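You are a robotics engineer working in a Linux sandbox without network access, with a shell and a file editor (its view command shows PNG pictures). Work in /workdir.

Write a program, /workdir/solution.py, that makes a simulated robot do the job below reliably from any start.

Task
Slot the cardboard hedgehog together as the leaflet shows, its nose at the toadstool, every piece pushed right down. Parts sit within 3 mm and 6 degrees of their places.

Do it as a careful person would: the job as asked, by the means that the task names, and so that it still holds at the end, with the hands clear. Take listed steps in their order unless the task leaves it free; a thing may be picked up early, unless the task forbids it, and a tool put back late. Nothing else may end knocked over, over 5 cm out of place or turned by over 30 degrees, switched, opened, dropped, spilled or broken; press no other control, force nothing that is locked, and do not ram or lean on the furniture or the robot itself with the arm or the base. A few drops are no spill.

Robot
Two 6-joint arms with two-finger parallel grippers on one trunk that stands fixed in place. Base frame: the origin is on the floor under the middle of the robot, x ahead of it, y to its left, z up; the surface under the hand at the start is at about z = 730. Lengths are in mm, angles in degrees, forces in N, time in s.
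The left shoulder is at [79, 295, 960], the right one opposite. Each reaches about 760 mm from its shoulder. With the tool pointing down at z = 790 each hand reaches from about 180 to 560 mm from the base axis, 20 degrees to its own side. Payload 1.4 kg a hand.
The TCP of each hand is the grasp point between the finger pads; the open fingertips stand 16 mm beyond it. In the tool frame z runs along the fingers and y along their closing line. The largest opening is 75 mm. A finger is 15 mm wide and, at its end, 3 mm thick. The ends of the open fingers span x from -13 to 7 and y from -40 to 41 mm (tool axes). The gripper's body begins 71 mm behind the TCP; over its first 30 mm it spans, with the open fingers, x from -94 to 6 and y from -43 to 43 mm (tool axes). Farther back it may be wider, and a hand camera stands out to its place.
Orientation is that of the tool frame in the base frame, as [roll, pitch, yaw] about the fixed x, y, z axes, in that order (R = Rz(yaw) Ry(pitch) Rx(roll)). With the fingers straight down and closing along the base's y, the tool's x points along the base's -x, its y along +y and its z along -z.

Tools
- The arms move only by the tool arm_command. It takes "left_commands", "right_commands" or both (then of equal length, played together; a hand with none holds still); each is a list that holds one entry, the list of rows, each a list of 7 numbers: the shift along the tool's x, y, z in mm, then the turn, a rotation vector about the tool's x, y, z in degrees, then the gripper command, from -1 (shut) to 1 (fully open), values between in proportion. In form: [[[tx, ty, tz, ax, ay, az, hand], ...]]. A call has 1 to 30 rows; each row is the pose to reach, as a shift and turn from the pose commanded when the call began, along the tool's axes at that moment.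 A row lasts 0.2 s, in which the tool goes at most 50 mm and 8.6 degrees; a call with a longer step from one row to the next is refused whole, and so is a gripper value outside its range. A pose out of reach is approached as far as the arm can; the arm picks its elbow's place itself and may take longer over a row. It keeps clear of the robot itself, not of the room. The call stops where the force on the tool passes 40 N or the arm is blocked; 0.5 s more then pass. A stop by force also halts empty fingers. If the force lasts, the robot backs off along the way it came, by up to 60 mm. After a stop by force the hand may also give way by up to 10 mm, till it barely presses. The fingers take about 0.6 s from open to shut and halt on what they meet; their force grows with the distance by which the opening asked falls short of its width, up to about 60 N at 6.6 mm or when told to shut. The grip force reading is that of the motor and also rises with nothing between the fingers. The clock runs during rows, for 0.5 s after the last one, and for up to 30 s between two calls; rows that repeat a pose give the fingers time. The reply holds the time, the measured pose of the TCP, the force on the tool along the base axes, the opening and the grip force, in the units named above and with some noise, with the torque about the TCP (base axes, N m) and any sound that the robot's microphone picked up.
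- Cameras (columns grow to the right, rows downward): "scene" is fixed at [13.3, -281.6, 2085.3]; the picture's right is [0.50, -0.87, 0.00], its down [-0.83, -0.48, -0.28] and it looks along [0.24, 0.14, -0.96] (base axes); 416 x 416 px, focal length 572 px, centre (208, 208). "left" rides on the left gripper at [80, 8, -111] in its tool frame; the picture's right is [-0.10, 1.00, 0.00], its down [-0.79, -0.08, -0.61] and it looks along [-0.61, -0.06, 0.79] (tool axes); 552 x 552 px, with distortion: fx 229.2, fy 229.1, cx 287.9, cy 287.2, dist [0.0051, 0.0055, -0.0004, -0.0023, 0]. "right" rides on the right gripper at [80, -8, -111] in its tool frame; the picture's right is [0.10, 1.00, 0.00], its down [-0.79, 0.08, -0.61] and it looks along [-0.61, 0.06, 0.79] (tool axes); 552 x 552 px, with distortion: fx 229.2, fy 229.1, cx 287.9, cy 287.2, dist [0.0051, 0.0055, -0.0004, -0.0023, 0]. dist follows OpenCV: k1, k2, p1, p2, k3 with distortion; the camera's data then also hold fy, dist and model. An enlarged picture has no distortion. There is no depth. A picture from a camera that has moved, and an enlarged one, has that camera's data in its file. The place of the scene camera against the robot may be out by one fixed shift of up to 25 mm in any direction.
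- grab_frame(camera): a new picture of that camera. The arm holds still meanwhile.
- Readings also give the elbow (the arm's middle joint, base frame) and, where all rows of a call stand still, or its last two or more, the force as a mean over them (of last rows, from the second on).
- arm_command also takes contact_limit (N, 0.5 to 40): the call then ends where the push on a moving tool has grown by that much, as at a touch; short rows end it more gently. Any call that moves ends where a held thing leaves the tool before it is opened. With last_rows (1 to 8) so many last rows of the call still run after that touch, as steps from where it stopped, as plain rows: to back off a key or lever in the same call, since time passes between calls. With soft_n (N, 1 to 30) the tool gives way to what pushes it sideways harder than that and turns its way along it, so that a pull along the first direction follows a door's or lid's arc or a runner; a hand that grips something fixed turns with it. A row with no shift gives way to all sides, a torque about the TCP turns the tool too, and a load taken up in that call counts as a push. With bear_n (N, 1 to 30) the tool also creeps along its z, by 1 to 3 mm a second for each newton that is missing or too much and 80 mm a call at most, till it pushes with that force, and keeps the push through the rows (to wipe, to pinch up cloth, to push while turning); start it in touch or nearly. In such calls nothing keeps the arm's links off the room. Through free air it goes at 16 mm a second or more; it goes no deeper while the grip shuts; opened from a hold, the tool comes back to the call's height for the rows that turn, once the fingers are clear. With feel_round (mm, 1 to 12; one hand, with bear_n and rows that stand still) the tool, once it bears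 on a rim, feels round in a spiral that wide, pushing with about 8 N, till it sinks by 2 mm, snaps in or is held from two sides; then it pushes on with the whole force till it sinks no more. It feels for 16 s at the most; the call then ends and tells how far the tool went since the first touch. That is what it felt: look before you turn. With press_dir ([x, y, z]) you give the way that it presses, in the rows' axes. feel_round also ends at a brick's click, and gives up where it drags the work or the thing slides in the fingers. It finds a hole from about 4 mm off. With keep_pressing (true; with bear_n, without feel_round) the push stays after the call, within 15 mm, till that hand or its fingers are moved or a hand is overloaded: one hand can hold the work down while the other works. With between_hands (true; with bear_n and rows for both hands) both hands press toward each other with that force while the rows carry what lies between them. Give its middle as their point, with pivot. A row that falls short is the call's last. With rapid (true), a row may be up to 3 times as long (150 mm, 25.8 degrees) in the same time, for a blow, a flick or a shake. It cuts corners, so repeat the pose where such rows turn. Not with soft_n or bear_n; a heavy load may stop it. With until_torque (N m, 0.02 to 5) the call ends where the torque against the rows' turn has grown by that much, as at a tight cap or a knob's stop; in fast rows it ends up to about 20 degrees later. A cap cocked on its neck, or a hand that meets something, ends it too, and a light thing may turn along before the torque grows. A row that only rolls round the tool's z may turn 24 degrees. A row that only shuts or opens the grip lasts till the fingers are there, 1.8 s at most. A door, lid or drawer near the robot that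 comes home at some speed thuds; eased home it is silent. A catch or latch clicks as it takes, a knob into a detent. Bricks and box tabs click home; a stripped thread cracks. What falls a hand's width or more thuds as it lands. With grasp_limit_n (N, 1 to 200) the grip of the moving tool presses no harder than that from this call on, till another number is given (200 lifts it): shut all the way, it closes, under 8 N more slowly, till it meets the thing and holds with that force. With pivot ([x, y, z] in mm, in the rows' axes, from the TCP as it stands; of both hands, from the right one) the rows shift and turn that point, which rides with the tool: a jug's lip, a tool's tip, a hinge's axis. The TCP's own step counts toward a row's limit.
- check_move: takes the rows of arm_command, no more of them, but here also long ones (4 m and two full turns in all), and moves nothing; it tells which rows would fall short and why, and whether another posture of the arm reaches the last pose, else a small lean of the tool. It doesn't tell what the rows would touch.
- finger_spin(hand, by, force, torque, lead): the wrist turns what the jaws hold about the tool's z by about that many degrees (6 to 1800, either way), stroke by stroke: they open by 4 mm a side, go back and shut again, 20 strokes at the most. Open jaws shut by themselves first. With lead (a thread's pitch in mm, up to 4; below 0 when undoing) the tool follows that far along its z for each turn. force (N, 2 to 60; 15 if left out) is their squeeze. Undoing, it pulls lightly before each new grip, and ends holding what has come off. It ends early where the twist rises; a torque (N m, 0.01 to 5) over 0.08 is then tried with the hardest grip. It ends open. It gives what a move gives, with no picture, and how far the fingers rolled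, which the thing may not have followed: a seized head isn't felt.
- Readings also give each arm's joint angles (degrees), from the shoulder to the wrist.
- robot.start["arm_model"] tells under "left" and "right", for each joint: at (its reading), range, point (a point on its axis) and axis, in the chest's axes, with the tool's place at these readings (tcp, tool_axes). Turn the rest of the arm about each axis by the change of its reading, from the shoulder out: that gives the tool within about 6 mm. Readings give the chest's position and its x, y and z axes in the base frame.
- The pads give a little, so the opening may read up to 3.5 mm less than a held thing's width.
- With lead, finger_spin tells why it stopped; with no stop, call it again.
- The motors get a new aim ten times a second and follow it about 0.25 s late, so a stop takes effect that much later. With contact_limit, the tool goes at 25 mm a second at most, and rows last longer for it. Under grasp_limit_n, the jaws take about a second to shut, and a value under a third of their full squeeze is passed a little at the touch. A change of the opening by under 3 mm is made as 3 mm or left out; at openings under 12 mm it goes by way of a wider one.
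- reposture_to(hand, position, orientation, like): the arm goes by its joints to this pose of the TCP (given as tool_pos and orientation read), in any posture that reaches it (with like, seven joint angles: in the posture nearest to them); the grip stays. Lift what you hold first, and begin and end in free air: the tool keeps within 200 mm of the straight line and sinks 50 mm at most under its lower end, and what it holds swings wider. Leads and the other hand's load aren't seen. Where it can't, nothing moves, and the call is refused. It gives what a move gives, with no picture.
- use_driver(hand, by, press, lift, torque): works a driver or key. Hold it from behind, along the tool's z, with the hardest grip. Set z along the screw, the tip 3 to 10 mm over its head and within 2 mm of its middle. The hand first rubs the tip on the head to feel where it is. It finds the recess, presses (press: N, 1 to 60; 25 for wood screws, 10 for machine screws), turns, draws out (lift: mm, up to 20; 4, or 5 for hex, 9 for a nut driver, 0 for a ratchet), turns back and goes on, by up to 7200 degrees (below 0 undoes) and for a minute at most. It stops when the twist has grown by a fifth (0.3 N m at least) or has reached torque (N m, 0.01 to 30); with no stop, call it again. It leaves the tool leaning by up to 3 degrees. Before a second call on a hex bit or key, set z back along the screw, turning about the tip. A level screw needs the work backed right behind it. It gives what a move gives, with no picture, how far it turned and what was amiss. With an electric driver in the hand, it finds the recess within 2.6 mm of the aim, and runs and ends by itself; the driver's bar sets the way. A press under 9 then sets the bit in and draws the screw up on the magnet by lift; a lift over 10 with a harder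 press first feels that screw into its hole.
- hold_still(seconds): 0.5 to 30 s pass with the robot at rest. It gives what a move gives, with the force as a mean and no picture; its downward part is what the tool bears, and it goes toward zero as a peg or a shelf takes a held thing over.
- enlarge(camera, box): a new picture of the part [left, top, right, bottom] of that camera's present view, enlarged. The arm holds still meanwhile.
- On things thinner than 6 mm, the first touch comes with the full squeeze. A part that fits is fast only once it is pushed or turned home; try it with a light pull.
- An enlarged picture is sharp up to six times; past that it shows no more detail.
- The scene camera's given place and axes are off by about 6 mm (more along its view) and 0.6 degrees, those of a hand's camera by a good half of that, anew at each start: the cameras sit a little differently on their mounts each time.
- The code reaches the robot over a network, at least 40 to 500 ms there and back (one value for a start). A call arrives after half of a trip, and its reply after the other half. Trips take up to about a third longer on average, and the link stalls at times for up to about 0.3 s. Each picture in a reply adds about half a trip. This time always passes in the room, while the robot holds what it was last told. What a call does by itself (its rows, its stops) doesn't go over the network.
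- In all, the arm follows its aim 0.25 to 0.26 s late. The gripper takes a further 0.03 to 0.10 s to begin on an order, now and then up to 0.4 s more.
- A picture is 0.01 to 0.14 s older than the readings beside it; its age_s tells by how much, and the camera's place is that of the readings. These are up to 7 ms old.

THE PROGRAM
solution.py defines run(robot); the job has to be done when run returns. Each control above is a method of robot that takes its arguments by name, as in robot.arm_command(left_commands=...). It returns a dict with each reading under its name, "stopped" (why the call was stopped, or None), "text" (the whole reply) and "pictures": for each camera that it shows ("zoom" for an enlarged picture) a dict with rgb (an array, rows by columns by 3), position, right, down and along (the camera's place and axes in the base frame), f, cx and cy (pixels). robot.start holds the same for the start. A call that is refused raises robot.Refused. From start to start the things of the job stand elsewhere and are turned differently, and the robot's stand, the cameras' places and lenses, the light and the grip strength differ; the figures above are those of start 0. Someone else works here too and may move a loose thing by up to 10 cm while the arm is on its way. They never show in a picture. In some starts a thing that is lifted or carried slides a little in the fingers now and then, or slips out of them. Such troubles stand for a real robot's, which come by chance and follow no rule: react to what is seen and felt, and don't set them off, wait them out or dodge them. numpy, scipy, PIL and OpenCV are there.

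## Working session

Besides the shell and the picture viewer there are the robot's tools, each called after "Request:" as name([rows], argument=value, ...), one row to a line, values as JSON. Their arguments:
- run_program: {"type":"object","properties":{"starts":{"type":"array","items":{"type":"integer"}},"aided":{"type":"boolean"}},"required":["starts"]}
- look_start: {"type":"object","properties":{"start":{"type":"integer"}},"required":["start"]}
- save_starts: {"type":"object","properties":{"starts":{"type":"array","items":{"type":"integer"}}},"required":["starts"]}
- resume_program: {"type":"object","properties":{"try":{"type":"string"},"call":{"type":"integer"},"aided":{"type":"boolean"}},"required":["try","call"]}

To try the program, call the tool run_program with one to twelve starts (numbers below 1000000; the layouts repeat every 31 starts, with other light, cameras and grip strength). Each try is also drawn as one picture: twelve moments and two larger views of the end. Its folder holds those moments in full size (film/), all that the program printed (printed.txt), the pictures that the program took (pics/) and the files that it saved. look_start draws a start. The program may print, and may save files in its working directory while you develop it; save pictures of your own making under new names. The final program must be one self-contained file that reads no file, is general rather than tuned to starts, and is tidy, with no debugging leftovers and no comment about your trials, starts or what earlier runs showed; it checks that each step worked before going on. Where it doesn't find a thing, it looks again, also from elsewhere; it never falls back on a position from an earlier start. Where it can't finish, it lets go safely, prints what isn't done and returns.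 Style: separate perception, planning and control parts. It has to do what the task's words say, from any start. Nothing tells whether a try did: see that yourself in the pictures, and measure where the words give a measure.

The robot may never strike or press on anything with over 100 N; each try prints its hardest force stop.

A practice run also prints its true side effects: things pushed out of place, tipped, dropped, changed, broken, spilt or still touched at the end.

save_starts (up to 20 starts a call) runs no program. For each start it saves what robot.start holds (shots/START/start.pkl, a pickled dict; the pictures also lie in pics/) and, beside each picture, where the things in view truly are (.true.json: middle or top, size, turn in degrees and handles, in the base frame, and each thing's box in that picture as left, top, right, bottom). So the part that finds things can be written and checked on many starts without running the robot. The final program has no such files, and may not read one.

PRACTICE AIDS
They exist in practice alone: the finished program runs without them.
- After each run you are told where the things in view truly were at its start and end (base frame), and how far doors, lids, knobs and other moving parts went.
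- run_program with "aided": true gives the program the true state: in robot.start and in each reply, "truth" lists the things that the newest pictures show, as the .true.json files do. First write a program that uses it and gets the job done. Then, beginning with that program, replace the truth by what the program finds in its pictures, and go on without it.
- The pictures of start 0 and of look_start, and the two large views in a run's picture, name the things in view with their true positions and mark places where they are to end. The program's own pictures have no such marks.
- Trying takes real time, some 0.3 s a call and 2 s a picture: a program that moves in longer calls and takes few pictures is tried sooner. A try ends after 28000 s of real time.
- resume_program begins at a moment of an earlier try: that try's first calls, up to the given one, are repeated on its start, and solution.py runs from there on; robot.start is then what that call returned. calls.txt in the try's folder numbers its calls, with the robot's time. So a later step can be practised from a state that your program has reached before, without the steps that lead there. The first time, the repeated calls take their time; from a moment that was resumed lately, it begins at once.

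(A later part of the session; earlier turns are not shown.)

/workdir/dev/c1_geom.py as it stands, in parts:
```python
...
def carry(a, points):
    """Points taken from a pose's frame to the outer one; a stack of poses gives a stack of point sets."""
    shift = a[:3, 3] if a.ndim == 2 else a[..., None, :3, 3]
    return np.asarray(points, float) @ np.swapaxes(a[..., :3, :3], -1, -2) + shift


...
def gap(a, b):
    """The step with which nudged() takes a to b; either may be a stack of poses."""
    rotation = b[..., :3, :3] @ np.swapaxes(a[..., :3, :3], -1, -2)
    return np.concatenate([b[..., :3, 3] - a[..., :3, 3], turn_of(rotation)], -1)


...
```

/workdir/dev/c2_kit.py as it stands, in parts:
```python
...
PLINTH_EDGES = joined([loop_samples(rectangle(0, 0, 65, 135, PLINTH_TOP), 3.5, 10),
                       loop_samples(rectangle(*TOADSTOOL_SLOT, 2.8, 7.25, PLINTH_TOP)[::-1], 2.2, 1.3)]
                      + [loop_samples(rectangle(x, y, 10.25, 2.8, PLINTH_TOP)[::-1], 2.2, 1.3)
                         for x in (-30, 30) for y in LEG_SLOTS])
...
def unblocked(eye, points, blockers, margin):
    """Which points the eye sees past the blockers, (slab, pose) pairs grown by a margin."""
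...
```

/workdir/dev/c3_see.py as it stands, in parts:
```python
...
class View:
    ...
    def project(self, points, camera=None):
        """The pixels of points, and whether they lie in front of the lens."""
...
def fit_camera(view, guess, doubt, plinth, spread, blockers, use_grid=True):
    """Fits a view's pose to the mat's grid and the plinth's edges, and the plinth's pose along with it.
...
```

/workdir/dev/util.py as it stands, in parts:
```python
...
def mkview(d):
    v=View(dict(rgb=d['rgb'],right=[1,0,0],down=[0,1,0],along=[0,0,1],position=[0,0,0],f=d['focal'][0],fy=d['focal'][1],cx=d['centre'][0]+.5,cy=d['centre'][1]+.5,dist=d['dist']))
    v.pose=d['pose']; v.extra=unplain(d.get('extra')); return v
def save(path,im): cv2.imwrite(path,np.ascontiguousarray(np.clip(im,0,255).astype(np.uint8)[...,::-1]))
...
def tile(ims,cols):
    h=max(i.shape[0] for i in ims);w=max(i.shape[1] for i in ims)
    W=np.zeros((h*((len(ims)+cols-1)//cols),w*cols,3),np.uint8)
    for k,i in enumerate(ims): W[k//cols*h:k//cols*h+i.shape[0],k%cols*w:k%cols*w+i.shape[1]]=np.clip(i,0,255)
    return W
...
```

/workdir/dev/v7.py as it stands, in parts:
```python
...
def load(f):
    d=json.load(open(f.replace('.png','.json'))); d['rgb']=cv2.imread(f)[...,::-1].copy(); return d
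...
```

Request:
run_program(starts=[110,113,93,123,105,200,201,202,205,208,193,218])

```text
start 110: the program ran to its end; ended at 847 s after 563 calls; force stops 0; side effects: none; picture: runs/032_start110/film.png
truly, at the start (base frame, mm): leg arch middle [550.0, 260.0, 778.0], turned -90.0 degrees; leg arch middle [550.0, -360.0, 778.0], turned -90.0 degrees; hedgehog flank middle [400.0, -43.0, 773.0], turned -90.0 degrees; hedgehog flank middle [345.0, -43.0, 773.0], turned -90.0 degrees; yellow spiny rib middle [550.0, 170.0, 777.0], turned -90.0 degrees; orange spiny rib middle [550.0, 125.0, 781.0], turned -90.0 degrees; red spiny rib middle [385.0, 215.0, 785.0], turned -90.0 degrees; brown spiny rib middle [385.0, 125.0, 788.0], turned -90.0 degrees; brown spiny rib middle [385.0, -315.0, 788.0], turned -90.0 degrees; red spiny rib middle [385.0, -225.0, 785.0], turned -90.0 degrees; orange spiny rib middle [550.0, -270.0, 781.0], turned -90.0 degrees; yellow spiny rib middle [385.0, -270.0, 777.0], turned -90.0 degrees; ear piece middle [550.0, 215.0, 775.0], turned -90.0 degrees; nose piece middle [550.0, -225.0, 767.0], turned -90.0 degrees; card apple middle [385.0, -360.0, 783.0], turned 0.0 degrees; card toadstool middle [385.0, 260.0, 776.0], turned 0.0 degrees
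truly, at the end (base frame, mm): leg arch middle [524.0, -3.0, 785.0], turned -90.0 degrees; leg arch middle [524.0, -118.0, 785.0], turned -90.0 degrees; hedgehog flank middle [535.0, -42.0, 813.0], turned -90.0 degrees; hedgehog flank middle [512.0, -42.0, 813.0], turned -90.0 degrees; yellow spiny rib middle [523.0, 8.0, 832.0], turned -90.0 degrees; orange spiny rib middle [523.0, -15.0, 836.0], turned -90.0 degrees; red spiny rib middle [523.0, -38.0, 840.0], turned -90.0 degrees; brown spiny rib middle [523.0, -84.0, 844.0], turned -90.0 degrees; brown spiny rib middle [524.0, -61.0, 844.0], turned -90.0 degrees; red spiny rib middle [523.0, -107.0, 840.0], turned -90.0 degrees; orange spiny rib middle [523.0, -130.0, 836.0], turned -90.0 degrees; yellow spiny rib middle [523.0, -153.0, 832.0], turned -90.0 degrees; ear piece middle [523.0, 31.0, 833.0], turned -90.0 degrees; nose piece middle [524.0, 75.0, 814.0], turned -90.0 degrees; card apple middle [523.0, -72.0, 885.0], turned 90.0 degrees; card toadstool middle [477.0, 63.0, 783.0], turned -90.0 degrees
The hedgehog is complete.

start 113: the program ran to its end; ended at 855 s after 593 calls; force stops 0; side effects: none; picture: runs/032_start113/film.png
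truly, at the start (base frame, mm): leg arch middle [500.0, 210.0, 778.0], turned -90.0 degrees; leg arch middle [500.0, -410.0, 778.0], turned -90.0 degrees; hedgehog flank middle [350.0, -93.0, 773.0], turned -90.0 degrees; hedgehog flank middle [295.0, -93.0, 773.0], turned -90.0 degrees; yellow spiny rib middle [500.0, 120.0, 777.0], turned -90.0 degrees; orange spiny rib middle [500.0, 75.0, 781.0], turned -90.0 degrees; red spiny rib middle [335.0, 165.0, 785.0], turned -90.0 degrees; brown spiny rib middle [335.0, 75.0, 788.0], turned -90.0 degrees; brown spiny rib middle [335.0, -365.0, 788.0], turned -90.0 degrees; red spiny rib middle [335.0, -275.0, 785.0], turned -90.0 degrees; orange spiny rib middle [500.0, -320.0, 781.0], turned -90.0 degrees; yellow spiny rib middle [335.0, -320.0, 777.0], turned -90.0 degrees; ear piece middle [500.0, 165.0, 775.0], turned -90.0 degrees; nose piece middle [500.0, -275.0, 767.0], turned -90.0 degrees; card apple middle [335.0, -410.0, 783.0], turned 0.0 degrees; card toadstool middle [335.0, 210.0, 776.0], turned 0.0 degrees
truly, at the end (base frame, mm): leg arch middle [474.0, -53.0, 785.0], turned -90.0 degrees; leg arch middle [474.0, -169.0, 785.0], turned -90.0 degrees; hedgehog flank middle [463.0, -93.0, 813.0], turned -90.0 degrees; hedgehog flank middle [485.0, -93.0, 813.0], turned -90.0 degrees; yellow spiny rib middle [474.0, -42.0, 832.0], turned -90.0 degrees; orange spiny rib middle [474.0, -65.0, 836.0], turned -90.0 degrees; red spiny rib middle [474.0, -157.0, 840.0], turned -90.0 degrees; brown spiny rib middle [474.0, -111.0, 844.0], turned -90.0 degrees; brown spiny rib middle [474.0, -134.0, 844.0], turned -90.0 degrees; red spiny rib middle [474.0, -88.0, 840.0], turned -90.0 degrees; orange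 spiny rib middle [474.0, -180.0, 836.0], turned -90.0 degrees; yellow spiny rib middle [474.0, -203.0, 832.0], turned -90.0 degrees; ear piece middle [475.0, -19.0, 833.0], turned -90.0 degrees; nose piece middle [475.0, 24.0, 814.0], turned -90.0 degrees; card apple middle [474.0, -123.0, 885.0], turned -90.0 degrees; card toadstool middle [428.0, 12.0, 783.0], turned -90.0 degrees
The hedgehog is complete.

start 93: the program ran to its end; ended at 894 s after 569 calls; force stops 0; side effects: none; picture: runs/032_start93/film.png
truly, at the start (base frame, mm): leg arch middle [450.0, 210.0, 778.0], turned -90.0 degrees; leg arch middle [450.0, -410.0, 778.0], turned -90.0 degrees; hedgehog flank middle [300.0, -93.0, 773.0], turned -90.0 degrees; hedgehog flank middle [245.0, -93.0, 773.0], turned -90.0 degrees; yellow spiny rib middle [450.0, 120.0, 777.0], turned -90.0 degrees; orange spiny rib middle [450.0, 75.0, 781.0], turned -90.0 degrees; red spiny rib middle [285.0, 165.0, 785.0], turned -90.0 degrees; brown spiny rib middle [285.0, 75.0, 788.0], turned -90.0 degrees; brown spiny rib middle [285.0, -365.0, 788.0], turned -90.0 degrees; red spiny rib middle [285.0, -275.0, 785.0], turned -90.0 degrees; orange spiny rib middle [450.0, -320.0, 781.0], turned -90.0 degrees; yellow spiny rib middle [285.0, -320.0, 777.0], turned -90.0 degrees; ear piece middle [450.0, 165.0, 775.0], turned -90.0 degrees; nose piece middle [450.0, -275.0, 767.0], turned -90.0 degrees; card apple middle [285.0, -410.0, 783.0], turned 0.0 degrees; card toadstool middle [285.0, 210.0, 776.0], turned 0.0 degrees
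truly, at the end (base frame, mm): leg arch middle [425.0, -54.0, 785.0], turned -90.0 degrees; leg arch middle [424.0, -169.0, 785.0], turned -90.0 degrees; hedgehog flank middle [413.0, -93.0, 813.0], turned -90.0 degrees; hedgehog flank middle [435.0, -93.0, 813.0], turned -90.0 degrees; yellow spiny rib middle [424.0, -42.0, 832.0], turned -90.0 degrees; orange spiny rib middle [425.0, -65.0, 836.0], turned -90.0 degrees; red spiny rib middle [424.0, -157.0, 840.0], turned -90.0 degrees; brown spiny rib middle [424.0, -111.0, 844.0], turned -90.0 degrees; brown spiny rib middle [424.0, -134.0, 844.0], turned -90.0 degrees; red spiny rib middle [424.0, -88.0, 840.0], turned -90.0 degrees; orange spiny rib middle [424.0, -180.0, 836.0], turned -90.0 degrees; yellow spiny rib middle [424.0, -203.0, 832.0], turned -90.0 degrees; ear piece middle [425.0, -19.0, 833.0], turned -90.0 degrees; nose piece middle [424.0, 24.0, 814.0], turned -90.0 degrees; card apple middle [285.0, -410.0, 783.0], turned 0.0 degrees; card toadstool middle [379.0, 12.0, 783.0], turned -90.0 degrees
Stopped, because the right arm was held up (it lags behind its aim).
Not fitted: apple

start 123: the program ran to its end; ended at 1124 s after 647 calls; force stops 0; side effects: none; picture: runs/032_start123/film.png
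truly, at the start (base frame, mm): leg arch middle [450.0, 360.0, 778.0], turned -90.0 degrees; leg arch middle [450.0, -260.0, 778.0], turned -90.0 degrees; hedgehog flank middle [300.0, 57.0, 773.0], turned -90.0 degrees; hedgehog flank middle [245.0, 57.0, 773.0], turned -90.0 degrees; yellow spiny rib middle [450.0, 270.0, 777.0], turned -90.0 degrees; orange spiny rib middle [450.0, 225.0, 781.0], turned -90.0 degrees; red spiny rib middle [285.0, 315.0, 785.0], turned -90.0 degrees; brown spiny rib middle [285.0, 225.0, 788.0], turned -90.0 degrees; brown spiny rib middle [285.0, -215.0, 788.0], turned -90.0 degrees; red spiny rib middle [285.0, -125.0, 785.0], turned -90.0 degrees; orange spiny rib middle [450.0, -170.0, 781.0], turned -90.0 degrees; yellow spiny rib middle [285.0, -170.0, 777.0], turned -90.0 degrees; ear piece middle [450.0, 315.0, 775.0], turned -90.0 degrees; nose piece middle [450.0, -125.0, 767.0], turned -90.0 degrees; card apple middle [285.0, -260.0, 783.0], turned 0.0 degrees; card toadstool middle [285.0, 360.0, 776.0], turned 0.0 degrees
truly, at the end (base frame, mm): leg arch middle [425.0, 96.0, 785.0], turned -90.0 degrees; leg arch middle [425.0, -19.0, 785.0], turned -90.0 degrees; hedgehog flank middle [414.0, 57.0, 813.0], turned -90.0 degrees; hedgehog flank middle [436.0, 57.0, 813.0], turned -90.0 degrees; yellow spiny rib middle [425.0, 107.0, 832.0], turned -89.0 degrees; orange spiny rib middle [425.0, 85.0, 836.0], turned -90.0 degrees; red spiny rib middle [425.0, 62.0, 840.0], turned -90.0 degrees; brown spiny rib middle [425.0, 39.0, 844.0], turned -90.0 degrees; brown spiny rib middle [424.0, 16.0, 844.0], turned -90.0 degrees; red spiny rib middle [424.0, -7.0, 840.0], turned -90.0 degrees; orange spiny rib middle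 [424.0, -30.0, 836.0], turned -90.0 degrees; yellow spiny rib middle [424.0, -54.0, 832.0], turned -90.0 degrees; ear piece middle [425.0, 131.0, 833.0], turned -90.0 degrees; nose piece middle [426.0, 174.0, 814.0], turned -90.0 degrees; card apple middle [450.0, -125.0, 783.0], turned 1.0 degrees; card toadstool middle [378.0, 162.0, 783.0], turned 90.0 degrees
Trying again, because the apple isn't seen where it stood.
Trying again, because the apple isn't seen where it stood.
Trying again, because the apple isn't seen where it stood.
Stopped, because the apple isn't seen where it stood.
Not fitted: apple

start 105: the program ran to its end; ended at 1473 s after 1060 calls; force stops 0; side effects: none; picture: runs/032_start105/film.png
truly, at the start (base frame, mm): leg arch middle [500.0, 360.0, 778.0], turned -90.0 degrees; leg arch middle [500.0, -260.0, 778.0], turned -90.0 degrees; hedgehog flank middle [350.0, 57.0, 773.0], turned -90.0 degrees; hedgehog flank middle [295.0, 57.0, 773.0], turned -90.0 degrees; yellow spiny rib middle [500.0, 270.0, 777.0], turned -90.0 degrees; orange spiny rib middle [500.0, 225.0, 781.0], turned -90.0 degrees; red spiny rib middle [335.0, 315.0, 785.0], turned -90.0 degrees; brown spiny rib middle [335.0, 225.0, 788.0], turned -90.0 degrees; brown spiny rib middle [335.0, -215.0, 788.0], turned -90.0 degrees; red spiny rib middle [335.0, -125.0, 785.0], turned -90.0 degrees; orange spiny rib middle [500.0, -170.0, 781.0], turned -90.0 degrees; yellow spiny rib middle [335.0, -170.0, 777.0], turned -90.0 degrees; ear piece middle [500.0, 315.0, 775.0], turned -90.0 degrees; nose piece middle [500.0, -125.0, 767.0], turned -90.0 degrees; card apple middle [335.0, -260.0, 783.0], turned 0.0 degrees; card toadstool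 middle [335.0, 360.0, 776.0], turned 0.0 degrees
truly, at the end (base frame, mm): leg arch middle [474.0, 96.0, 785.0], turned -90.0 degrees; leg arch middle [474.0, -19.0, 785.0], turned -90.0 degrees; hedgehog flank middle [485.0, 57.0, 813.0], turned -90.0 degrees; hedgehog flank middle [463.0, 57.0, 813.0], turned -90.0 degrees; yellow spiny rib middle [474.0, 108.0, 832.0], turned -90.0 degrees; orange spiny rib middle [474.0, 85.0, 836.0], turned -90.0 degrees; red spiny rib middle [474.0, 62.0, 840.0], turned -90.0 degrees; brown spiny rib middle [474.0, 38.0, 844.0], turned -90.0 degrees; brown spiny rib middle [474.0, 15.0, 844.0], turned -90.0 degrees; red spiny rib middle [474.0, -8.0, 840.0], turned -90.0 degrees; orange spiny rib middle [474.0, -31.0, 836.0], turned -90.0 degrees; yellow spiny rib middle [474.0, -53.0, 832.0], turned -90.0 degrees; ear piece middle [474.0, 130.0, 833.0], turned -90.0 degrees; nose piece middle [474.0, 174.0, 814.0], turned -90.0 degrees; card apple middle [503.0, -170.0, 783.0], turned 0.0 degrees; card toadstool middle [427.0, 162.0, 783.0], turned 90.0 degrees
Trying again, because the apple won't go in.
Trying again, because the apple won't go in.
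Trying again, because the apple won't go in.
Stopped, because the apple won't go in.
Not fitted: apple

start 200: the program ran to its end; ended at 770 s after 583 calls; force stops 0; side effects: none; picture: runs/032_start200/film.png
truly, at the start (base frame, mm): leg arch middle [550.0, 210.0, 778.0], turned -90.0 degrees; leg arch middle [550.0, -410.0, 778.0], turned -90.0 degrees; hedgehog flank middle [400.0, -93.0, 773.0], turned -90.0 degrees; hedgehog flank middle [345.0, -93.0, 773.0], turned -90.0 degrees; yellow spiny rib middle [550.0, 120.0, 777.0], turned -90.0 degrees; orange spiny rib middle [550.0, 75.0, 781.0], turned -90.0 degrees; red spiny rib middle [385.0, 165.0, 785.0], turned -90.0 degrees; brown spiny rib middle [385.0, 75.0, 788.0], turned -90.0 degrees; brown spiny rib middle [385.0, -365.0, 788.0], turned -90.0 degrees; red spiny rib middle [385.0, -275.0, 785.0], turned -90.0 degrees; orange spiny rib middle [550.0, -320.0, 781.0], turned -90.0 degrees; yellow spiny rib middle [385.0, -320.0, 777.0], turned -90.0 degrees; ear piece middle [550.0, 165.0, 775.0], turned -90.0 degrees; nose piece middle [550.0, -275.0, 767.0], turned -90.0 degrees; card apple middle [385.0, -410.0, 783.0], turned 0.0 degrees; card toadstool middle [385.0, 210.0, 776.0], turned 0.0 degrees
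truly, at the end (base frame, mm): leg arch middle [524.0, -54.0, 785.0], turned -90.0 degrees; leg arch middle [524.0, -169.0, 785.0], turned -90.0 degrees; hedgehog flank middle [513.0, -93.0, 813.0], turned -90.0 degrees; hedgehog flank middle [535.0, -93.0, 813.0], turned -90.0 degrees; yellow spiny rib middle [524.0, -42.0, 832.0], turned -90.0 degrees; orange spiny rib middle [524.0, -65.0, 836.0], turned -90.0 degrees; red spiny rib middle [524.0, -157.0, 840.0], turned -90.0 degrees; brown spiny rib middle [524.0, -111.0, 844.0], turned -90.0 degrees; brown spiny rib middle [524.0, -134.0, 844.0], turned -90.0 degrees; red spiny rib middle [524.0, -88.0, 840.0], turned -90.0 degrees; orange spiny rib middle [524.0, -180.0, 836.0], turned -90.0 degrees; yellow spiny rib middle [524.0, -203.0, 832.0], turned -90.0 degrees; ear piece middle [524.0, -19.0, 833.0], turned -90.0 degrees; nose piece middle [525.0, 24.0, 814.0], turned -90.0 degrees; card apple middle [524.0, -123.0, 885.0], turned 90.0 degrees; card toadstool middle [477.0, 12.0, 783.0], turned -90.0 degrees
The hedgehog is complete.

start 201: the program ran to its end; ended at 963 s after 608 calls; force stops 0; side effects: none; picture: runs/032_start201/film.png
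truly, at the start (base frame, mm): leg arch middle [450.0, 210.0, 778.0], turned -90.0 degrees; leg arch middle [450.0, -410.0, 778.0], turned -90.0 degrees; hedgehog flank middle [300.0, -93.0, 773.0], turned -90.0 degrees; hedgehog flank middle [245.0, -93.0, 773.0], turned -90.0 degrees; yellow spiny rib middle [450.0, 120.0, 777.0], turned -90.0 degrees; orange spiny rib middle [450.0, 75.0, 781.0], turned -90.0 degrees; red spiny rib middle [285.0, 165.0, 785.0], turned -90.0 degrees; brown spiny rib middle [285.0, 75.0, 788.0], turned -90.0 degrees; brown spiny rib middle [285.0, -365.0, 788.0], turned -90.0 degrees; red spiny rib middle [285.0, -275.0, 785.0], turned -90.0 degrees; orange spiny rib middle [450.0, -320.0, 781.0], turned -90.0 degrees; yellow spiny rib middle [285.0, -320.0, 777.0], turned -90.0 degrees; ear piece middle [450.0, 165.0, 775.0], turned -90.0 degrees; nose piece middle [450.0, -275.0, 767.0], turned -90.0 degrees; card apple middle [285.0, -410.0, 783.0], turned 0.0 degrees; card toadstool middle [285.0, 210.0, 776.0], turned 0.0 degrees
truly, at the end (base frame, mm): leg arch middle [425.0, -54.0, 785.0], turned -90.0 degrees; leg arch middle [425.0, -169.0, 785.0], turned -90.0 degrees; hedgehog flank middle [414.0, -93.0, 813.0], turned -90.0 degrees; hedgehog flank middle [436.0, -93.0, 813.0], turned -90.0 degrees; yellow spiny rib middle [425.0, -42.0, 832.0], turned -90.0 degrees; orange spiny rib middle [425.0, -65.0, 836.0], turned -90.0 degrees; red spiny rib middle [425.0, -157.0, 840.0], turned -90.0 degrees; brown spiny rib middle [425.0, -111.0, 844.0], turned -90.0 degrees; brown spiny rib middle [425.0, -134.0, 844.0], turned -90.0 degrees; red spiny rib middle [425.0, -88.0, 840.0], turned -90.0 degrees; orange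 spiny rib middle [424.0, -180.0, 836.0], turned -90.0 degrees; yellow spiny rib middle [424.0, -204.0, 832.0], turned -90.0 degrees; ear piece middle [425.0, -19.0, 833.0], turned -90.0 degrees; nose piece middle [425.0, 24.0, 814.0], turned -90.0 degrees; card apple middle [425.0, -123.0, 885.0], turned -89.0 degrees; card toadstool middle [378.0, 12.0, 783.0], turned -90.0 degrees
The hedgehog is complete.

start 202: the program ran to its end; ended at 1031 s after 564 calls; force stops 0; side effects: none; picture: runs/032_start202/film.png
truly, at the start (base frame, mm): leg arch middle [500.0, 160.0, 778.0], turned -90.0 degrees; leg arch middle [500.0, -460.0, 778.0], turned -90.0 degrees; hedgehog flank middle [350.0, -143.0, 773.0], turned -90.0 degrees; hedgehog flank middle [295.0, -143.0, 773.0], turned -90.0 degrees; yellow spiny rib middle [500.0, 70.0, 777.0], turned -90.0 degrees; orange spiny rib middle [500.0, 25.0, 781.0], turned -90.0 degrees; red spiny rib middle [335.0, 115.0, 785.0], turned -90.0 degrees; brown spiny rib middle [335.0, 25.0, 788.0], turned -90.0 degrees; brown spiny rib middle [335.0, -415.0, 788.0], turned -90.0 degrees; red spiny rib middle [335.0, -325.0, 785.0], turned -90.0 degrees; orange spiny rib middle [500.0, -370.0, 781.0], turned -90.0 degrees; yellow spiny rib middle [335.0, -370.0, 777.0], turned -90.0 degrees; ear piece middle [500.0, 115.0, 775.0], turned -90.0 degrees; nose piece middle [500.0, -325.0, 767.0], turned -90.0 degrees; card apple middle [335.0, -460.0, 783.0], turned 0.0 degrees; card toadstool middle [335.0, 160.0, 776.0], turned 0.0 degrees
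truly, at the end (base frame, mm): leg arch middle [475.0, -104.0, 785.0], turned -90.0 degrees; leg arch middle [475.0, -219.0, 785.0], turned -90.0 degrees; hedgehog flank middle [464.0, -143.0, 813.0], turned -90.0 degrees; hedgehog flank middle [486.0, -143.0, 813.0], turned -90.0 degrees; yellow spiny rib middle [475.0, -92.0, 832.0], turned -90.0 degrees; orange spiny rib middle [475.0, -115.0, 836.0], turned -90.0 degrees; red spiny rib middle [475.0, -138.0, 840.0], turned -90.0 degrees; brown spiny rib middle [475.0, -161.0, 844.0], turned -90.0 degrees; brown spiny rib middle [475.0, -184.0, 844.0], turned -90.0 degrees; red spiny rib middle [475.0, -207.0, 840.0], turned -90.0 degrees; orange spiny rib middle [475.0, -230.0, 836.0], turned -90.0 degrees; yellow spiny rib middle [475.0, -253.0, 832.0], turned -90.0 degrees; ear piece middle [475.0, -69.0, 833.0], turned -90.0 degrees; nose piece middle [475.0, -26.0, 814.0], turned -90.0 degrees; card apple middle [475.0, -173.0, 885.0], turned -90.0 degrees; card toadstool middle [428.0, -38.0, 783.0], turned -90.0 degrees
The hedgehog is complete.

start 205: the program ran to its end; ended at 819 s after 584 calls; force stops 0; side effects: none; picture: runs/032_start205/film.png
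truly, at the start (base frame, mm): leg arch middle [550.0, 310.0, 778.0], turned -90.0 degrees; leg arch middle [550.0, -310.0, 778.0], turned -90.0 degrees; hedgehog flank middle [400.0, 7.0, 773.0], turned -90.0 degrees; hedgehog flank middle [345.0, 7.0, 773.0], turned -90.0 degrees; yellow spiny rib middle [550.0, 220.0, 777.0], turned -90.0 degrees; orange spiny rib middle [550.0, 175.0, 781.0], turned -90.0 degrees; red spiny rib middle [385.0, 265.0, 785.0], turned -90.0 degrees; brown spiny rib middle [385.0, 175.0, 788.0], turned -90.0 degrees; brown spiny rib middle [385.0, -265.0, 788.0], turned -90.0 degrees; red spiny rib middle [385.0, -175.0, 785.0], turned -90.0 degrees; orange spiny rib middle [550.0, -220.0, 781.0], turned -90.0 degrees; yellow spiny rib middle [385.0, -220.0, 777.0], turned -90.0 degrees; ear piece middle [550.0, 265.0, 775.0], turned -90.0 degrees; nose piece middle [550.0, -175.0, 767.0], turned -90.0 degrees; card apple middle [385.0, -310.0, 783.0], turned 0.0 degrees; card toadstool middle [385.0, 310.0, 776.0], turned 0.0 degrees
truly, at the end (base frame, mm): leg arch middle [525.0, 46.0, 785.0], turned -90.0 degrees; leg arch middle [524.0, -69.0, 785.0], turned -90.0 degrees; hedgehog flank middle [536.0, 7.0, 813.0], turned -90.0 degrees; hedgehog flank middle [514.0, 7.0, 813.0], turned -90.0 degrees; yellow spiny rib middle [525.0, 58.0, 832.0], turned -90.0 degrees; orange spiny rib middle [525.0, 35.0, 836.0], turned -90.0 degrees; red spiny rib middle [524.0, 12.0, 840.0], turned -90.0 degrees; brown spiny rib middle [525.0, -11.0, 844.0], turned -90.0 degrees; brown spiny rib middle [525.0, -34.0, 844.0], turned -90.0 degrees; red spiny rib middle [524.0, -57.0, 840.0], turned -90.0 degrees; orange spiny rib middle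 [524.0, -80.0, 836.0], turned -90.0 degrees; yellow spiny rib middle [524.0, -103.0, 832.0], turned -90.0 degrees; ear piece middle [525.0, 81.0, 833.0], turned -90.0 degrees; nose piece middle [525.0, 124.0, 814.0], turned -90.0 degrees; card apple middle [524.0, -23.0, 885.0], turned 90.0 degrees; card toadstool middle [478.0, 112.0, 783.0], turned -90.0 degrees
The hedgehog is complete.

start 208: the program ran to its end; ended at 977 s after 608 calls; force stops 0; side effects: none; picture: runs/032_start208/film.png
truly, at the start (base frame, mm): leg arch middle [450.0, 260.0, 778.0], turned -90.0 degrees; leg arch middle [450.0, -360.0, 778.0], turned -90.0 degrees; hedgehog flank middle [300.0, -43.0, 773.0], turned -90.0 degrees; hedgehog flank middle [245.0, -43.0, 773.0], turned -90.0 degrees; yellow spiny rib middle [450.0, 170.0, 777.0], turned -90.0 degrees; orange spiny rib middle [450.0, 125.0, 781.0], turned -90.0 degrees; red spiny rib middle [285.0, 215.0, 785.0], turned -90.0 degrees; brown spiny rib middle [285.0, 125.0, 788.0], turned -90.0 degrees; brown spiny rib middle [285.0, -315.0, 788.0], turned -90.0 degrees; red spiny rib middle [285.0, -225.0, 785.0], turned -90.0 degrees; orange spiny rib middle [450.0, -270.0, 781.0], turned -90.0 degrees; yellow spiny rib middle [285.0, -270.0, 777.0], turned -90.0 degrees; ear piece middle [450.0, 215.0, 775.0], turned -90.0 degrees; nose piece middle [450.0, -225.0, 767.0], turned -90.0 degrees; card apple middle [285.0, -360.0, 783.0], turned 0.0 degrees; card toadstool middle [285.0, 260.0, 776.0], turned 0.0 degrees
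truly, at the end (base frame, mm): leg arch middle [425.0, -4.0, 785.0], turned -90.0 degrees; leg arch middle [425.0, -119.0, 785.0], turned -90.0 degrees; hedgehog flank middle [414.0, -43.0, 813.0], turned -90.0 degrees; hedgehog flank middle [436.0, -43.0, 813.0], turned -90.0 degrees; yellow spiny rib middle [425.0, 8.0, 832.0], turned -90.0 degrees; orange spiny rib middle [425.0, -15.0, 836.0], turned -90.0 degrees; red spiny rib middle [425.0, -38.0, 840.0], turned -90.0 degrees; brown spiny rib middle [425.0, -61.0, 844.0], turned -90.0 degrees; brown spiny rib middle [425.0, -84.0, 844.0], turned -90.0 degrees; red spiny rib middle [425.0, -107.0, 840.0], turned -90.0 degrees; orange spiny rib middle [425.0, -130.0, 836.0], turned -89.0 degrees; yellow spiny rib middle [425.0, -153.0, 832.0], turned -90.0 degrees; ear piece middle [425.0, 31.0, 833.0], turned -90.0 degrees; nose piece middle [425.0, 74.0, 814.0], turned -90.0 degrees; card apple middle [425.0, -73.0, 885.0], turned 90.0 degrees; card toadstool middle [378.0, 62.0, 783.0], turned -90.0 degrees
The hedgehog is complete.

start 193: the program ran to its end; ended at 743 s after 523 calls; force stops 0; side effects: none; picture: runs/032_start193/film.png
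truly, at the start (base frame, mm): leg arch middle [500.0, 310.0, 778.0], turned -90.0 degrees; leg arch middle [500.0, -310.0, 778.0], turned -90.0 degrees; hedgehog flank middle [350.0, 7.0, 773.0], turned -90.0 degrees; hedgehog flank middle [295.0, 7.0, 773.0], turned -90.0 degrees; yellow spiny rib middle [500.0, 220.0, 777.0], turned -90.0 degrees; orange spiny rib middle [500.0, 175.0, 781.0], turned -90.0 degrees; red spiny rib middle [335.0, 265.0, 785.0], turned -90.0 degrees; brown spiny rib middle [335.0, 175.0, 788.0], turned -90.0 degrees; brown spiny rib middle [335.0, -265.0, 788.0], turned -90.0 degrees; red spiny rib middle [335.0, -175.0, 785.0], turned -90.0 degrees; orange spiny rib middle [500.0, -220.0, 781.0], turned -90.0 degrees; yellow spiny rib middle [335.0, -220.0, 777.0], turned -90.0 degrees; ear piece middle [500.0, 265.0, 775.0], turned -90.0 degrees; nose piece middle [500.0, -175.0, 767.0], turned -90.0 degrees; card apple middle [335.0, -310.0, 783.0], turned 0.0 degrees; card toadstool middle [335.0, 310.0, 776.0], turned 0.0 degrees
truly, at the end (base frame, mm): leg arch middle [475.0, 46.0, 785.0], turned -90.0 degrees; leg arch middle [475.0, -69.0, 785.0], turned -90.0 degrees; hedgehog flank middle [486.0, 7.0, 813.0], turned -90.0 degrees; hedgehog flank middle [464.0, 7.0, 813.0], turned -90.0 degrees; yellow spiny rib middle [474.0, 57.0, 832.0], turned -90.0 degrees; orange spiny rib middle [474.0, 35.0, 836.0], turned -90.0 degrees; red spiny rib middle [475.0, 12.0, 840.0], turned -90.0 degrees; brown spiny rib middle [475.0, -11.0, 844.0], turned -90.0 degrees; brown spiny rib middle [475.0, -35.0, 844.0], turned -90.0 degrees; red spiny rib middle [475.0, -58.0, 840.0], turned -90.0 degrees; orange spiny rib middle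 [475.0, -81.0, 836.0], turned -90.0 degrees; yellow spiny rib middle [476.0, -103.0, 832.0], turned -90.0 degrees; ear piece middle [500.0, 265.0, 775.0], turned -90.0 degrees; nose piece middle [500.0, -175.0, 767.0], turned -90.0 degrees; card apple middle [335.0, -310.0, 783.0], turned 0.0 degrees; card toadstool middle [335.0, 310.0, 776.0], turned 0.0 degrees
Trying again, because the nose isn't seen where it stood.
Trying again, because the nose isn't seen where it stood.
Trying again, because the nose isn't seen where it stood.
Stopped, because the nose isn't seen where it stood.
Not fitted: nose, ears, toadstool, apple

start 218: the program ran to its end; ended at 836 s after 575 calls; force stops 0; side effects: none; picture: runs/032_start218/film.png
truly, at the start (base frame, mm): leg arch middle [500.0, 260.0, 778.0], turned -90.0 degrees; leg arch middle [500.0, -360.0, 778.0], turned -90.0 degrees; hedgehog flank middle [350.0, -43.0, 773.0], turned -90.0 degrees; hedgehog flank middle [295.0, -43.0, 773.0], turned -90.0 degrees; yellow spiny rib middle [500.0, 170.0, 777.0], turned -90.0 degrees; orange spiny rib middle [500.0, 125.0, 781.0], turned -90.0 degrees; red spiny rib middle [335.0, 215.0, 785.0], turned -90.0 degrees; brown spiny rib middle [335.0, 125.0, 788.0], turned -90.0 degrees; brown spiny rib middle [335.0, -315.0, 788.0], turned -90.0 degrees; red spiny rib middle [335.0, -225.0, 785.0], turned -90.0 degrees; orange spiny rib middle [500.0, -270.0, 781.0], turned -90.0 degrees; yellow spiny rib middle [335.0, -270.0, 777.0], turned -90.0 degrees; ear piece middle [500.0, 215.0, 775.0], turned -90.0 degrees; nose piece middle [500.0, -225.0, 767.0], turned -90.0 degrees; card apple middle [335.0, -360.0, 783.0], turned 0.0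 degrees; card toadstool middle [335.0, 260.0, 776.0], turned 0.0 degrees
truly, at the end (base frame, mm): leg arch middle [474.0, -3.0, 785.0], turned -90.0 degrees; leg arch middle [474.0, -118.0, 785.0], turned -90.0 degrees; hedgehog flank middle [485.0, -42.0, 813.0], turned -90.0 degrees; hedgehog flank middle [463.0, -42.0, 813.0], turned -90.0 degrees; yellow spiny rib middle [474.0, 8.0, 832.0], turned -90.0 degrees; orange spiny rib middle [474.0, -14.0, 836.0], turned -90.0 degrees; red spiny rib middle [474.0, -38.0, 840.0], turned -90.0 degrees; brown spiny rib middle [474.0, -61.0, 844.0], turned -90.0 degrees; brown spiny rib middle [474.0, -83.0, 844.0], turned -90.0 degrees; red spiny rib middle [474.0, -107.0, 840.0], turned -90.0 degrees; orange spiny rib middle [474.0, -130.0, 836.0], turned -90.0 degrees; yellow spiny rib middle [474.0, -153.0, 832.0], turned -90.0 degrees; ear piece middle [474.0, 31.0, 833.0], turned -90.0 degrees; nose piece middle [474.0, 75.0, 814.0], turned -90.0 degrees; card apple middle [473.0, -72.0, 885.0], turned 91.0 degrees; card toadstool middle [427.0, 63.0, 783.0], turned -90.0 degrees
The hedgehog is complete.
```

```bash
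cd /workdir
echo 93; grep -A100 "CK 15" runs/032_start93/log.txt | cut -c1-170 | head -24; echo 123; grep -A400 "CK 15" runs/032_start123/log.txt | grep -E "=====|DETOUR|measure|MISHAP|survey|UNS" | cut -c1-220 | head -12; echo 193;  grep -A400 "CK 12" runs/032_start193/log.txt | grep -E "=====|DETOUR|measure|MISHAP|survey|UNS" | cut -c1-220 | head -8
```

```text
93
CK 15 call 562
===== apple right 17.6 [-1.  0. 43.] [ 0.34 -0.   -0.94]
     J l 17 [52.6 23.7 48.7 72.2 94.9  4.2] [ 0.   0.  -0.5  0.5  0.1  0.1] [ 2. -2.  3.]
post left [-95.  62. 354.] [ 0.39 -0.38 -0.84] [53. 24. 49. 72. 95.  4.]
   again [((75), (0), (1.0), (1.0)), ((70), (0), (1.0), (1.0)), ((64), (0), (1.0), (1.0))]
left look UNSOUND 6.4
     J r 21 [ 44.1  -9.7 123.8  38.7 106.7  13.4] [-61.8  42.  -23.8  30.4  -9.9 -30.7] [-0. -0.  0.]
STOPPED None [-61.8  42.  -23.8  30.4  -9.9 -30.7]
MISHAP the right arm was held up (it lags behind its aim)
     J r 5 [ 44.1  -9.7 123.9  38.7 106.7  13.4] [-0.   0.1 -0.  -0.  -0.  -0. ] [-0.  0.  0.]
     J r 8 [ 44.1  -9.7 123.9  38.7 106.7  13.4] [-0.1 -1.1 -9.5 10.3 -0.1 -0.1] [ 0. -0. -0.]
STOPPED None [-0.1 -1.1 -9.5 10.3 -0.1 -0.1]
     J l 21 [ -4.9  -0.4 105.2  60.   90.2   0. ] [-0.4  0.  -0.3  0.2 -0.4 -0.2] [ 1. -0.  0.]
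     J r 10 [  5.3   0.3 105.1  59.6  90.1   0.1] [-0.4  0.  -0.1  0.2 -0.2 -0.2] [-1. -1. -1.]
123
===== apple right -1.8 [-0.  0. 43.] [-0.26  0.   -0.97]
DETOUR right 22.3 [  25. -175.    0.] [-0.17  0.   -0.98]
measure apple [ 0.4 -0.4  0.1  0.  -0.1  0.3] [0.74] [([-5.0, -1.2, 0.2], [0.67])]
===== apple right 19.3 [-2.  0. 43.] [-0.71  0.   -0.71]
left look UNSOUND 7.1
right look UNSOUND 6.4
MISHAP the apple isn't seen where it stood
survey 10 1 [('apple', [25, -175, 180])]
===== apple right 19.3 [-2.  0. 43.] [-0.71  0.   -0.71]
left look UNSOUND 6.8
right look UNSOUND 6.8
MISHAP the apple isn't seen where it stood
193
===== nose right 15.9 [-6.  0. 22.] [-0.71  0.   -0.71]
right look UNSOUND 6.3
MISHAP the nose isn't seen where it stood
survey 10 4 [('apple', [-139, -310, 179]), ('nose', [26, -175, 180]), ('ears', [26, 265, 180]), ('toadstool', [-139, 311, 180])]
===== nose right 15.6 [-6.  0. 22.] [-0.71  0.   -0.71]
right look UNSOUND 6.8
MISHAP the nose isn't seen where it stood
survey 10 4 [('apple', [-139, -310, 180]), ('nose', [26, -175, -180]), ('ears', [25, 265, 179]), ('toadstool', [-140, 310, 180])]
```

```bash
cd /workdir; grep -A400 "CK 15" runs/032_start105/log.txt | grep -v "     J" | cut -c1-150 | sed -n '1,70p' | grep -v "look \["
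```

```text
CK 15 call 556
===== apple right 8.0 [-4.  0. 45.] [-0.5   0.   -0.87]
DETOUR right 21.9 [  26. -220.    0.] [-0.17  0.   -0.98]
measure apple [ 0.5 -0.4  0.  -0.  -0.  -0.4] [0.8] [([-1.0, -0.5, 0.1], [0.87]), ([1.8, -0.3, -0.0], [0.75]), ([-4.5, -0.8, 0.2], [0.71])]
took [ 0.1  0.3 -0.3  0.2 -0.   0.2] 4.4 [0.4, 0.0, 0.6]
  at [ 1.8  2.  30.5  0.2 -0.   0.1] [-1.4, -0.7, -0.5]
  glided [ 0.  -1.5 17. ] [ 0.6 -1.7 14.7 -8.  -0.2 -0. ] [2.0, 0.7, 0.9]
  at [ 0.6 -1.5 13.9 -7.9 -0.3 -0.1] [2.0, 0.7, 0.9]
  glided [ 0.  -1.5 13.5] [ 0.5 -1.8 13.6 -7.9 -0.3 -0.1] [0.1, 0.1, 0.1]
  steered [-0.1  2.2  9.4 -7.9  0.2 -0. ] [-1.0, 1.6, 0.2]
  steered [ 1.   1.3 -0.8  0.3 -0.1 -0.2] [-1.8, -0.6, 2.8]
===== apple right 18.2 [ 0. -0. 44.] [-0.82  0.   -0.57]
post left [-142.  -23.  330.] [ 0.68  0.   -0.74] [ 54.   8.  78.  69. 122.  50.]
   again [((98), (0), (1.0), (1.0)), ((98), (0), (1.0), (1.0)), ((97), (0), (1.0), (1.0))]
left look UNSOUND 6.7
measure apple [-0.9  0.3  0.4  0.  -0.  -0.1] [0.71] []
took [ 0.6  0.2 -0.6  0.2 -0.1 -0. ] 4.4 [1.2, 0.3, 0.6]
  at [-2.3  0.9 44.3 -0.1 -0.2 -0.4] [-0.1, -0.1, 0.2]
measure apple [ 3.  -0.1  0.1 -0.1  0.1  0. ] [0.59 0.8 ] []
  glided [ 0.  0. 30.] [ 0.9 -0.7 30.6 -0.1 -0.2 -0. ] [0.1, -0.3, 0.2]
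  glided [ 0.  0. 30.] [ 0.7 -0.5 30.5 -0.  -0.1 -0. ] [-0.1, 0.3, 0.4]
  glided [ 0.  0. 30.] [-0.  -0.3 28.6 -0.1  0.2 -0.1] [-0.7, -0.2, -0.2]
  at [-0.5 -0.6 28.4 -0.1  0.2 -0.1] [-0.7, -0.2, -0.2]
  glided [ 0.  0. 23.] [-0.   1.  23.3  0.2  0.1 -0.2] [-1.6, -0.2, 1.1]
  glided [ 0.  0. 16.] [-1.6  1.4 18.2  0.4  0.2 -0. ] [0.3, -0.2, 0.6]
  glided [0. 0. 9.] [ 0.  -0.5  8.4 -0.1 -0.  -0.1] [-1.4, -1.0, 0.1]
  glided [0. 0. 2.] [ 0.6 -0.   2.7 -0.1 -0.1  0.1] [0.9, 0.2, 1.2]
  steered [ 0.5 -1.1 -2.2 -0.3  0.1 -0.1] [-0.8, 0.2, 3.7]
   again [((0), (25), (1.0), (0.68)), ((0), (5), (1.0), (0.37)), ((0), (25), (1.0), (0.68))]
right look UNSOUND 3.3
  at [ 0.5 -1.1 -2.2 -0.3  0.1 -0.1] [-0.8, 0.2, 3.7]
  steered [-0.7 -0.9 -1.   0.3  0.6  0.1] [0.9, 0.1, 1.9]
RETRY
  at [-0.2 -1.2 36.4  0.1  0.7  0.1] [0.3, -0.6, -0.5]
measure apple [-0.2  0.   0.2  0.   0.  -0. ] [0.46 0.76] []
  glided [ 0.  0. 30.] [-0.4  0.6 32.7  0.4  0.  -0.1] [0.3, 0.6, 0.6]
  at [-1.3  0.3 32.8  0.3  0.1 -0.1] [0.3, 0.6, 0.6]
  glided [ 0.  0. 30.] [-0.5 -0.2 31.   0.1 -0.1  0.2] [-0.4, 0.0, 0.1]
  at [-0.6 -0.  30.6  0.2 -0.1  0.2] [-0.4, 0.0, 0.1]
  glided [ 0.  0. 23.] [-0.8  0.3 24.2 -0.2  0.1  0.2] [-0.5, 0.5, 1.1]
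  glided [ 0.  0. 16.] [ 0.2 -0.5 14.6 -0.3 -0.  -0.2] [1.8, 0.1, 1.5]
  glided [0. 0. 9.] [ 0.1  0.6 11.2  0.1  0.2 -0.1] [0.0, -0.4, 0.1]
  glided [0. 0. 2.] [ 0.2  0.5  2.3  0.3 -0.2 -0. ] [1.2, 0.1, 0.7]
  steered [ 1.  -0.6 -2.6 -0.2 -0.2 -0.1] [-0.1, 1.0, 2.4]
   again [((0), (25), (1.0), (0.65)), ((0), (6), (1.0), (0.4)), ((0), (25), (1.0), (0.65))]
right look UNSOUND 3.4
  at [ 1.  -0.6 -2.6 -0.2 -0.2 -0.1] [-0.1, 1.0, 2.4]
  steered [ 0.1 -0.5 -1.4  0.   0.3  0.2] [-0.4, -0.6, 1.1]
RETRY
  at [ 1.7 -0.9 36.6 -0.   0.1  0.3] [0.6, 0.2, -0.3]
measure apple [-0.1 -0.   0.5 -0.  -0.1 -0. ] [0.54 0.76] []
  glided [ 0.  0. 30.] [-0.4 -0.7 30.8  0.   0.1  0.1] [-3.4, -2.0, 0.4]
```

```bash
cd /workdir/dev; grep -A400 "CK 12" ../runs/032_start193/log.txt | grep -B1 UNS | head -4; grep -A400 "CK 15" ../runs/032_start123/log.txt | grep -B1 "right look UNS" | head -2; grep -c UNSOUND ../runs/032*/log.txt | tr '\n' ' '; cat bad.py; cat > b2.py <<'EOF'
from util import *
ims=[]
for run,idx in (('032_start193',[-1]),('032_start123',[-1]),('032_start105',[-1])):
    O=pickle.load(open(f'/workdir/runs/{run}/out.pkl','rb')); ks=[k for k in O if k.startswith('bad')]
    for i in idx:
        v=mkview(O[ks[i]]); im=np.ascontiguousarray((255*(v.rgb/255)**.7).astype(np.uint8))
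        guess,doubt,plinth,spread,bl=v.extra
        for pts,col in ((carry(plinth,PLINTH_EDGES[0]),(255,0,255)),):
            px,ok=v.project(pts[unblocked(guess[:3,3],pts,bl,2.5)],guess)
            for q in px[ok]: cv2.circle(im,tuple(int(a) for a in q),1,col,-1)
        print(run,guess[:3,3].round(),guess[:3,2].round(2)); ims.append(im)
save('/workdir/pics/b2.png',tile(ims,3))
EOF
python3 b2.py
```

```text
   again [((31), (210), (0.33), (0.77)), ((31), (198), (0.12), (0.8))]
right look UNSOUND 6.3
--
   again [((31), (222), (0.33), (0.8)), ((31), (227), (0.32), (0.79)), ((31), (225), (0.35), (0.78))]
   again [((30), (230), (0.38), (0.92)), ((10), (232), (0.32), (0.9))]
right look UNSOUND 6.4
../runs/032_start105/log.txt:24 ../runs/032_start110/log.txt:2 ../runs/032_start113/log.txt:2 ../runs/032_start123/log.txt:8 ../runs/032_start193/log.txt:4 ../runs/032_start200/log.txt:5 ../runs/032_start201/log.txt:2 ../runs/032_start202/log.txt:1 ../runs/032_start205/log.txt:4 ../runs/032_start208/log.txt:1 ../runs/032_start218/log.txt:1 ../runs/032_start93/log.txt:1 import sys; sys.path.insert(0,'/workdir/dev')
from util import *
def overlay(v,cam,plinth,blockers):
    im=(255*(v.rgb/255)**.7).astype(np.uint8).copy()
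    P=carry(plinth,PLINTH_EDGES[0]); fr=unblocked(cam[:3,3],P,blockers,2.5)
    for q,f in zip(v.project(P,cam)[0],fr):
        if np.abs(q).max()<2000: cv2.circle(im,tuple(q.round().astype(int)),1,(255,0,255) if f else (0,0,255),-1)
    return im
if __name__=='__main__':
    ims=[]
    for run in sys.argv[1:]:
        out=pickle.load(open(run+'/out.pkl','rb'))
        for k in out:
            if k.startswith('bad'):
                v=mkview(out[k]); guess,doubt,plinth,spread,bl=v.extra
                im=cv2.resize(overlay(v,guess,plinth,bl),(400,400),interpolation=cv2.INTER_AREA); cv2.putText(im,run[-7:]+' '+k,(5,15),0,.5,(255,255,255)); ims.append(im)
    save('pics/m.png',tile(ims[:12],4))
032_start193 [-101. -183.  103.] [ 0.99  0.06 -0.13]
032_start123 [-101. -184.  122.] [ 0.99  0.06 -0.13]
032_start105 [  15. -168.  151.] [-0.07  1.    0.04]
```

View /workdir/pics/b2.png

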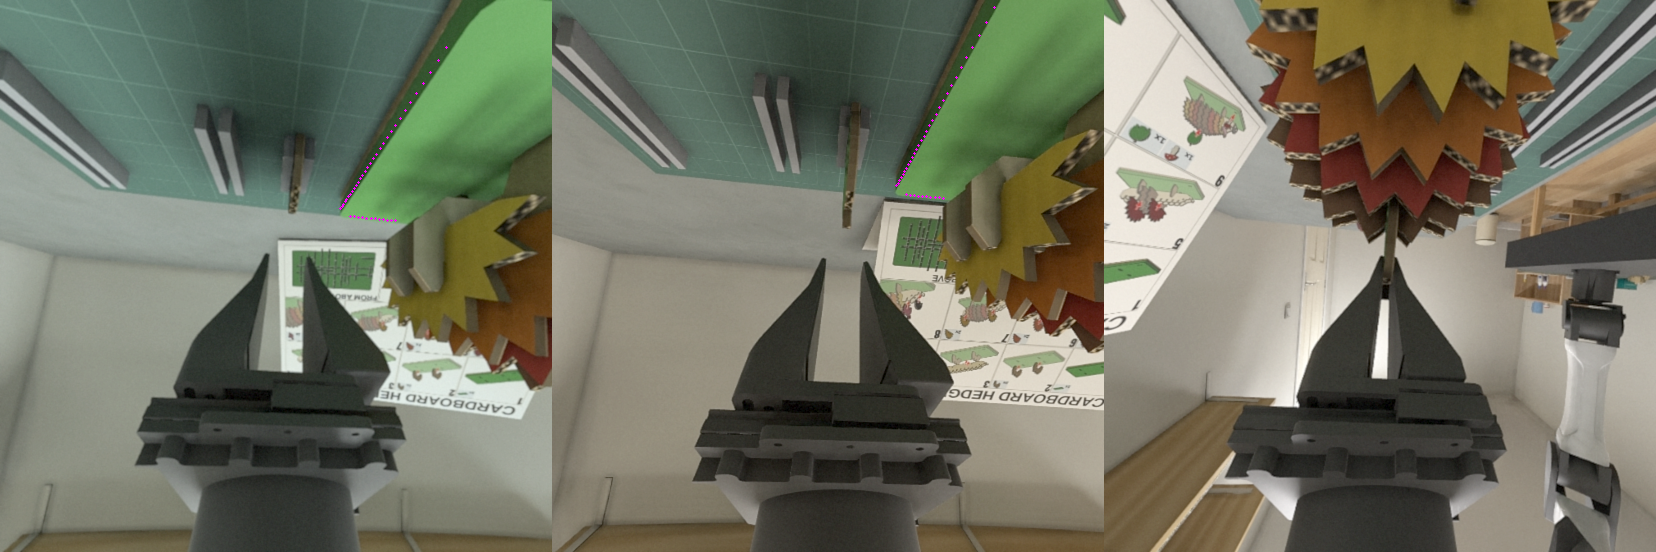

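```bash
cd /workdir/dev; cat > b3.py <<'EOF'
from util import *
ims=[]
for run,idx in (('032_start193',[-1]),('032_start123',[-1])):
    O=pickle.load(open(f'/workdir/runs/{run}/out.pkl','rb')); ks=[k for k in O if k.startswith('bad')]
    for i in idx:
        v=mkview(O[ks[i]]); guess,doubt,plinth,spread,bl=v.extra
        f=fit_camera(v,guess,doubt,plinth,spread,bl); print(gap(guess,f.camera).round(1),gap(plinth,f.plinth).round(1),f[2:],spread)
        s=4; im=cv2.resize((255*(v.rgb/255)**.7).astype(np.uint8),None,fx=s,fy=s,interpolation=cv2.INTER_CUBIC)
        pts=carry(f.plinth,PLINTH_EDGES[0]); px,ok=v.project(pts[unblocked(guess[:3,3],pts,bl,2.5)],f.camera)
        for q in px[ok]: cv2.circle(im,tuple(int((a+.5)*s) for a in q),2,(255,0,255),-1)
        ims.append(im[200:1000,1250:1950])
save('/workdir/pics/b2.png',tile(ims,2))
EOF
python3 b3.py
```

```text
[ 0.7 -1.   0.6 -0.4  0.4  0.2] [ 0.   0.2  0.   0.   0.  -0. ] (array([0.11408107, 0.04734623, 0.04286438]), np.int64(31), np.int64(229), np.float64(0.3157894736842105), np.float64(0.7730496453900709)) [0.11408111 0.11388136 0.05541464]
[ 0.8 -0.4  1.  -0.1  0.5  0.1] [ 0.   0.3  0.   0.   0.  -0. ] (array([0.11383856, 0.05004859, 0.04344592]), np.int64(30), np.int64(238), np.float64(0.375), np.float64(0.9)) [0.11406974 0.11881527 0.05523127]
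```

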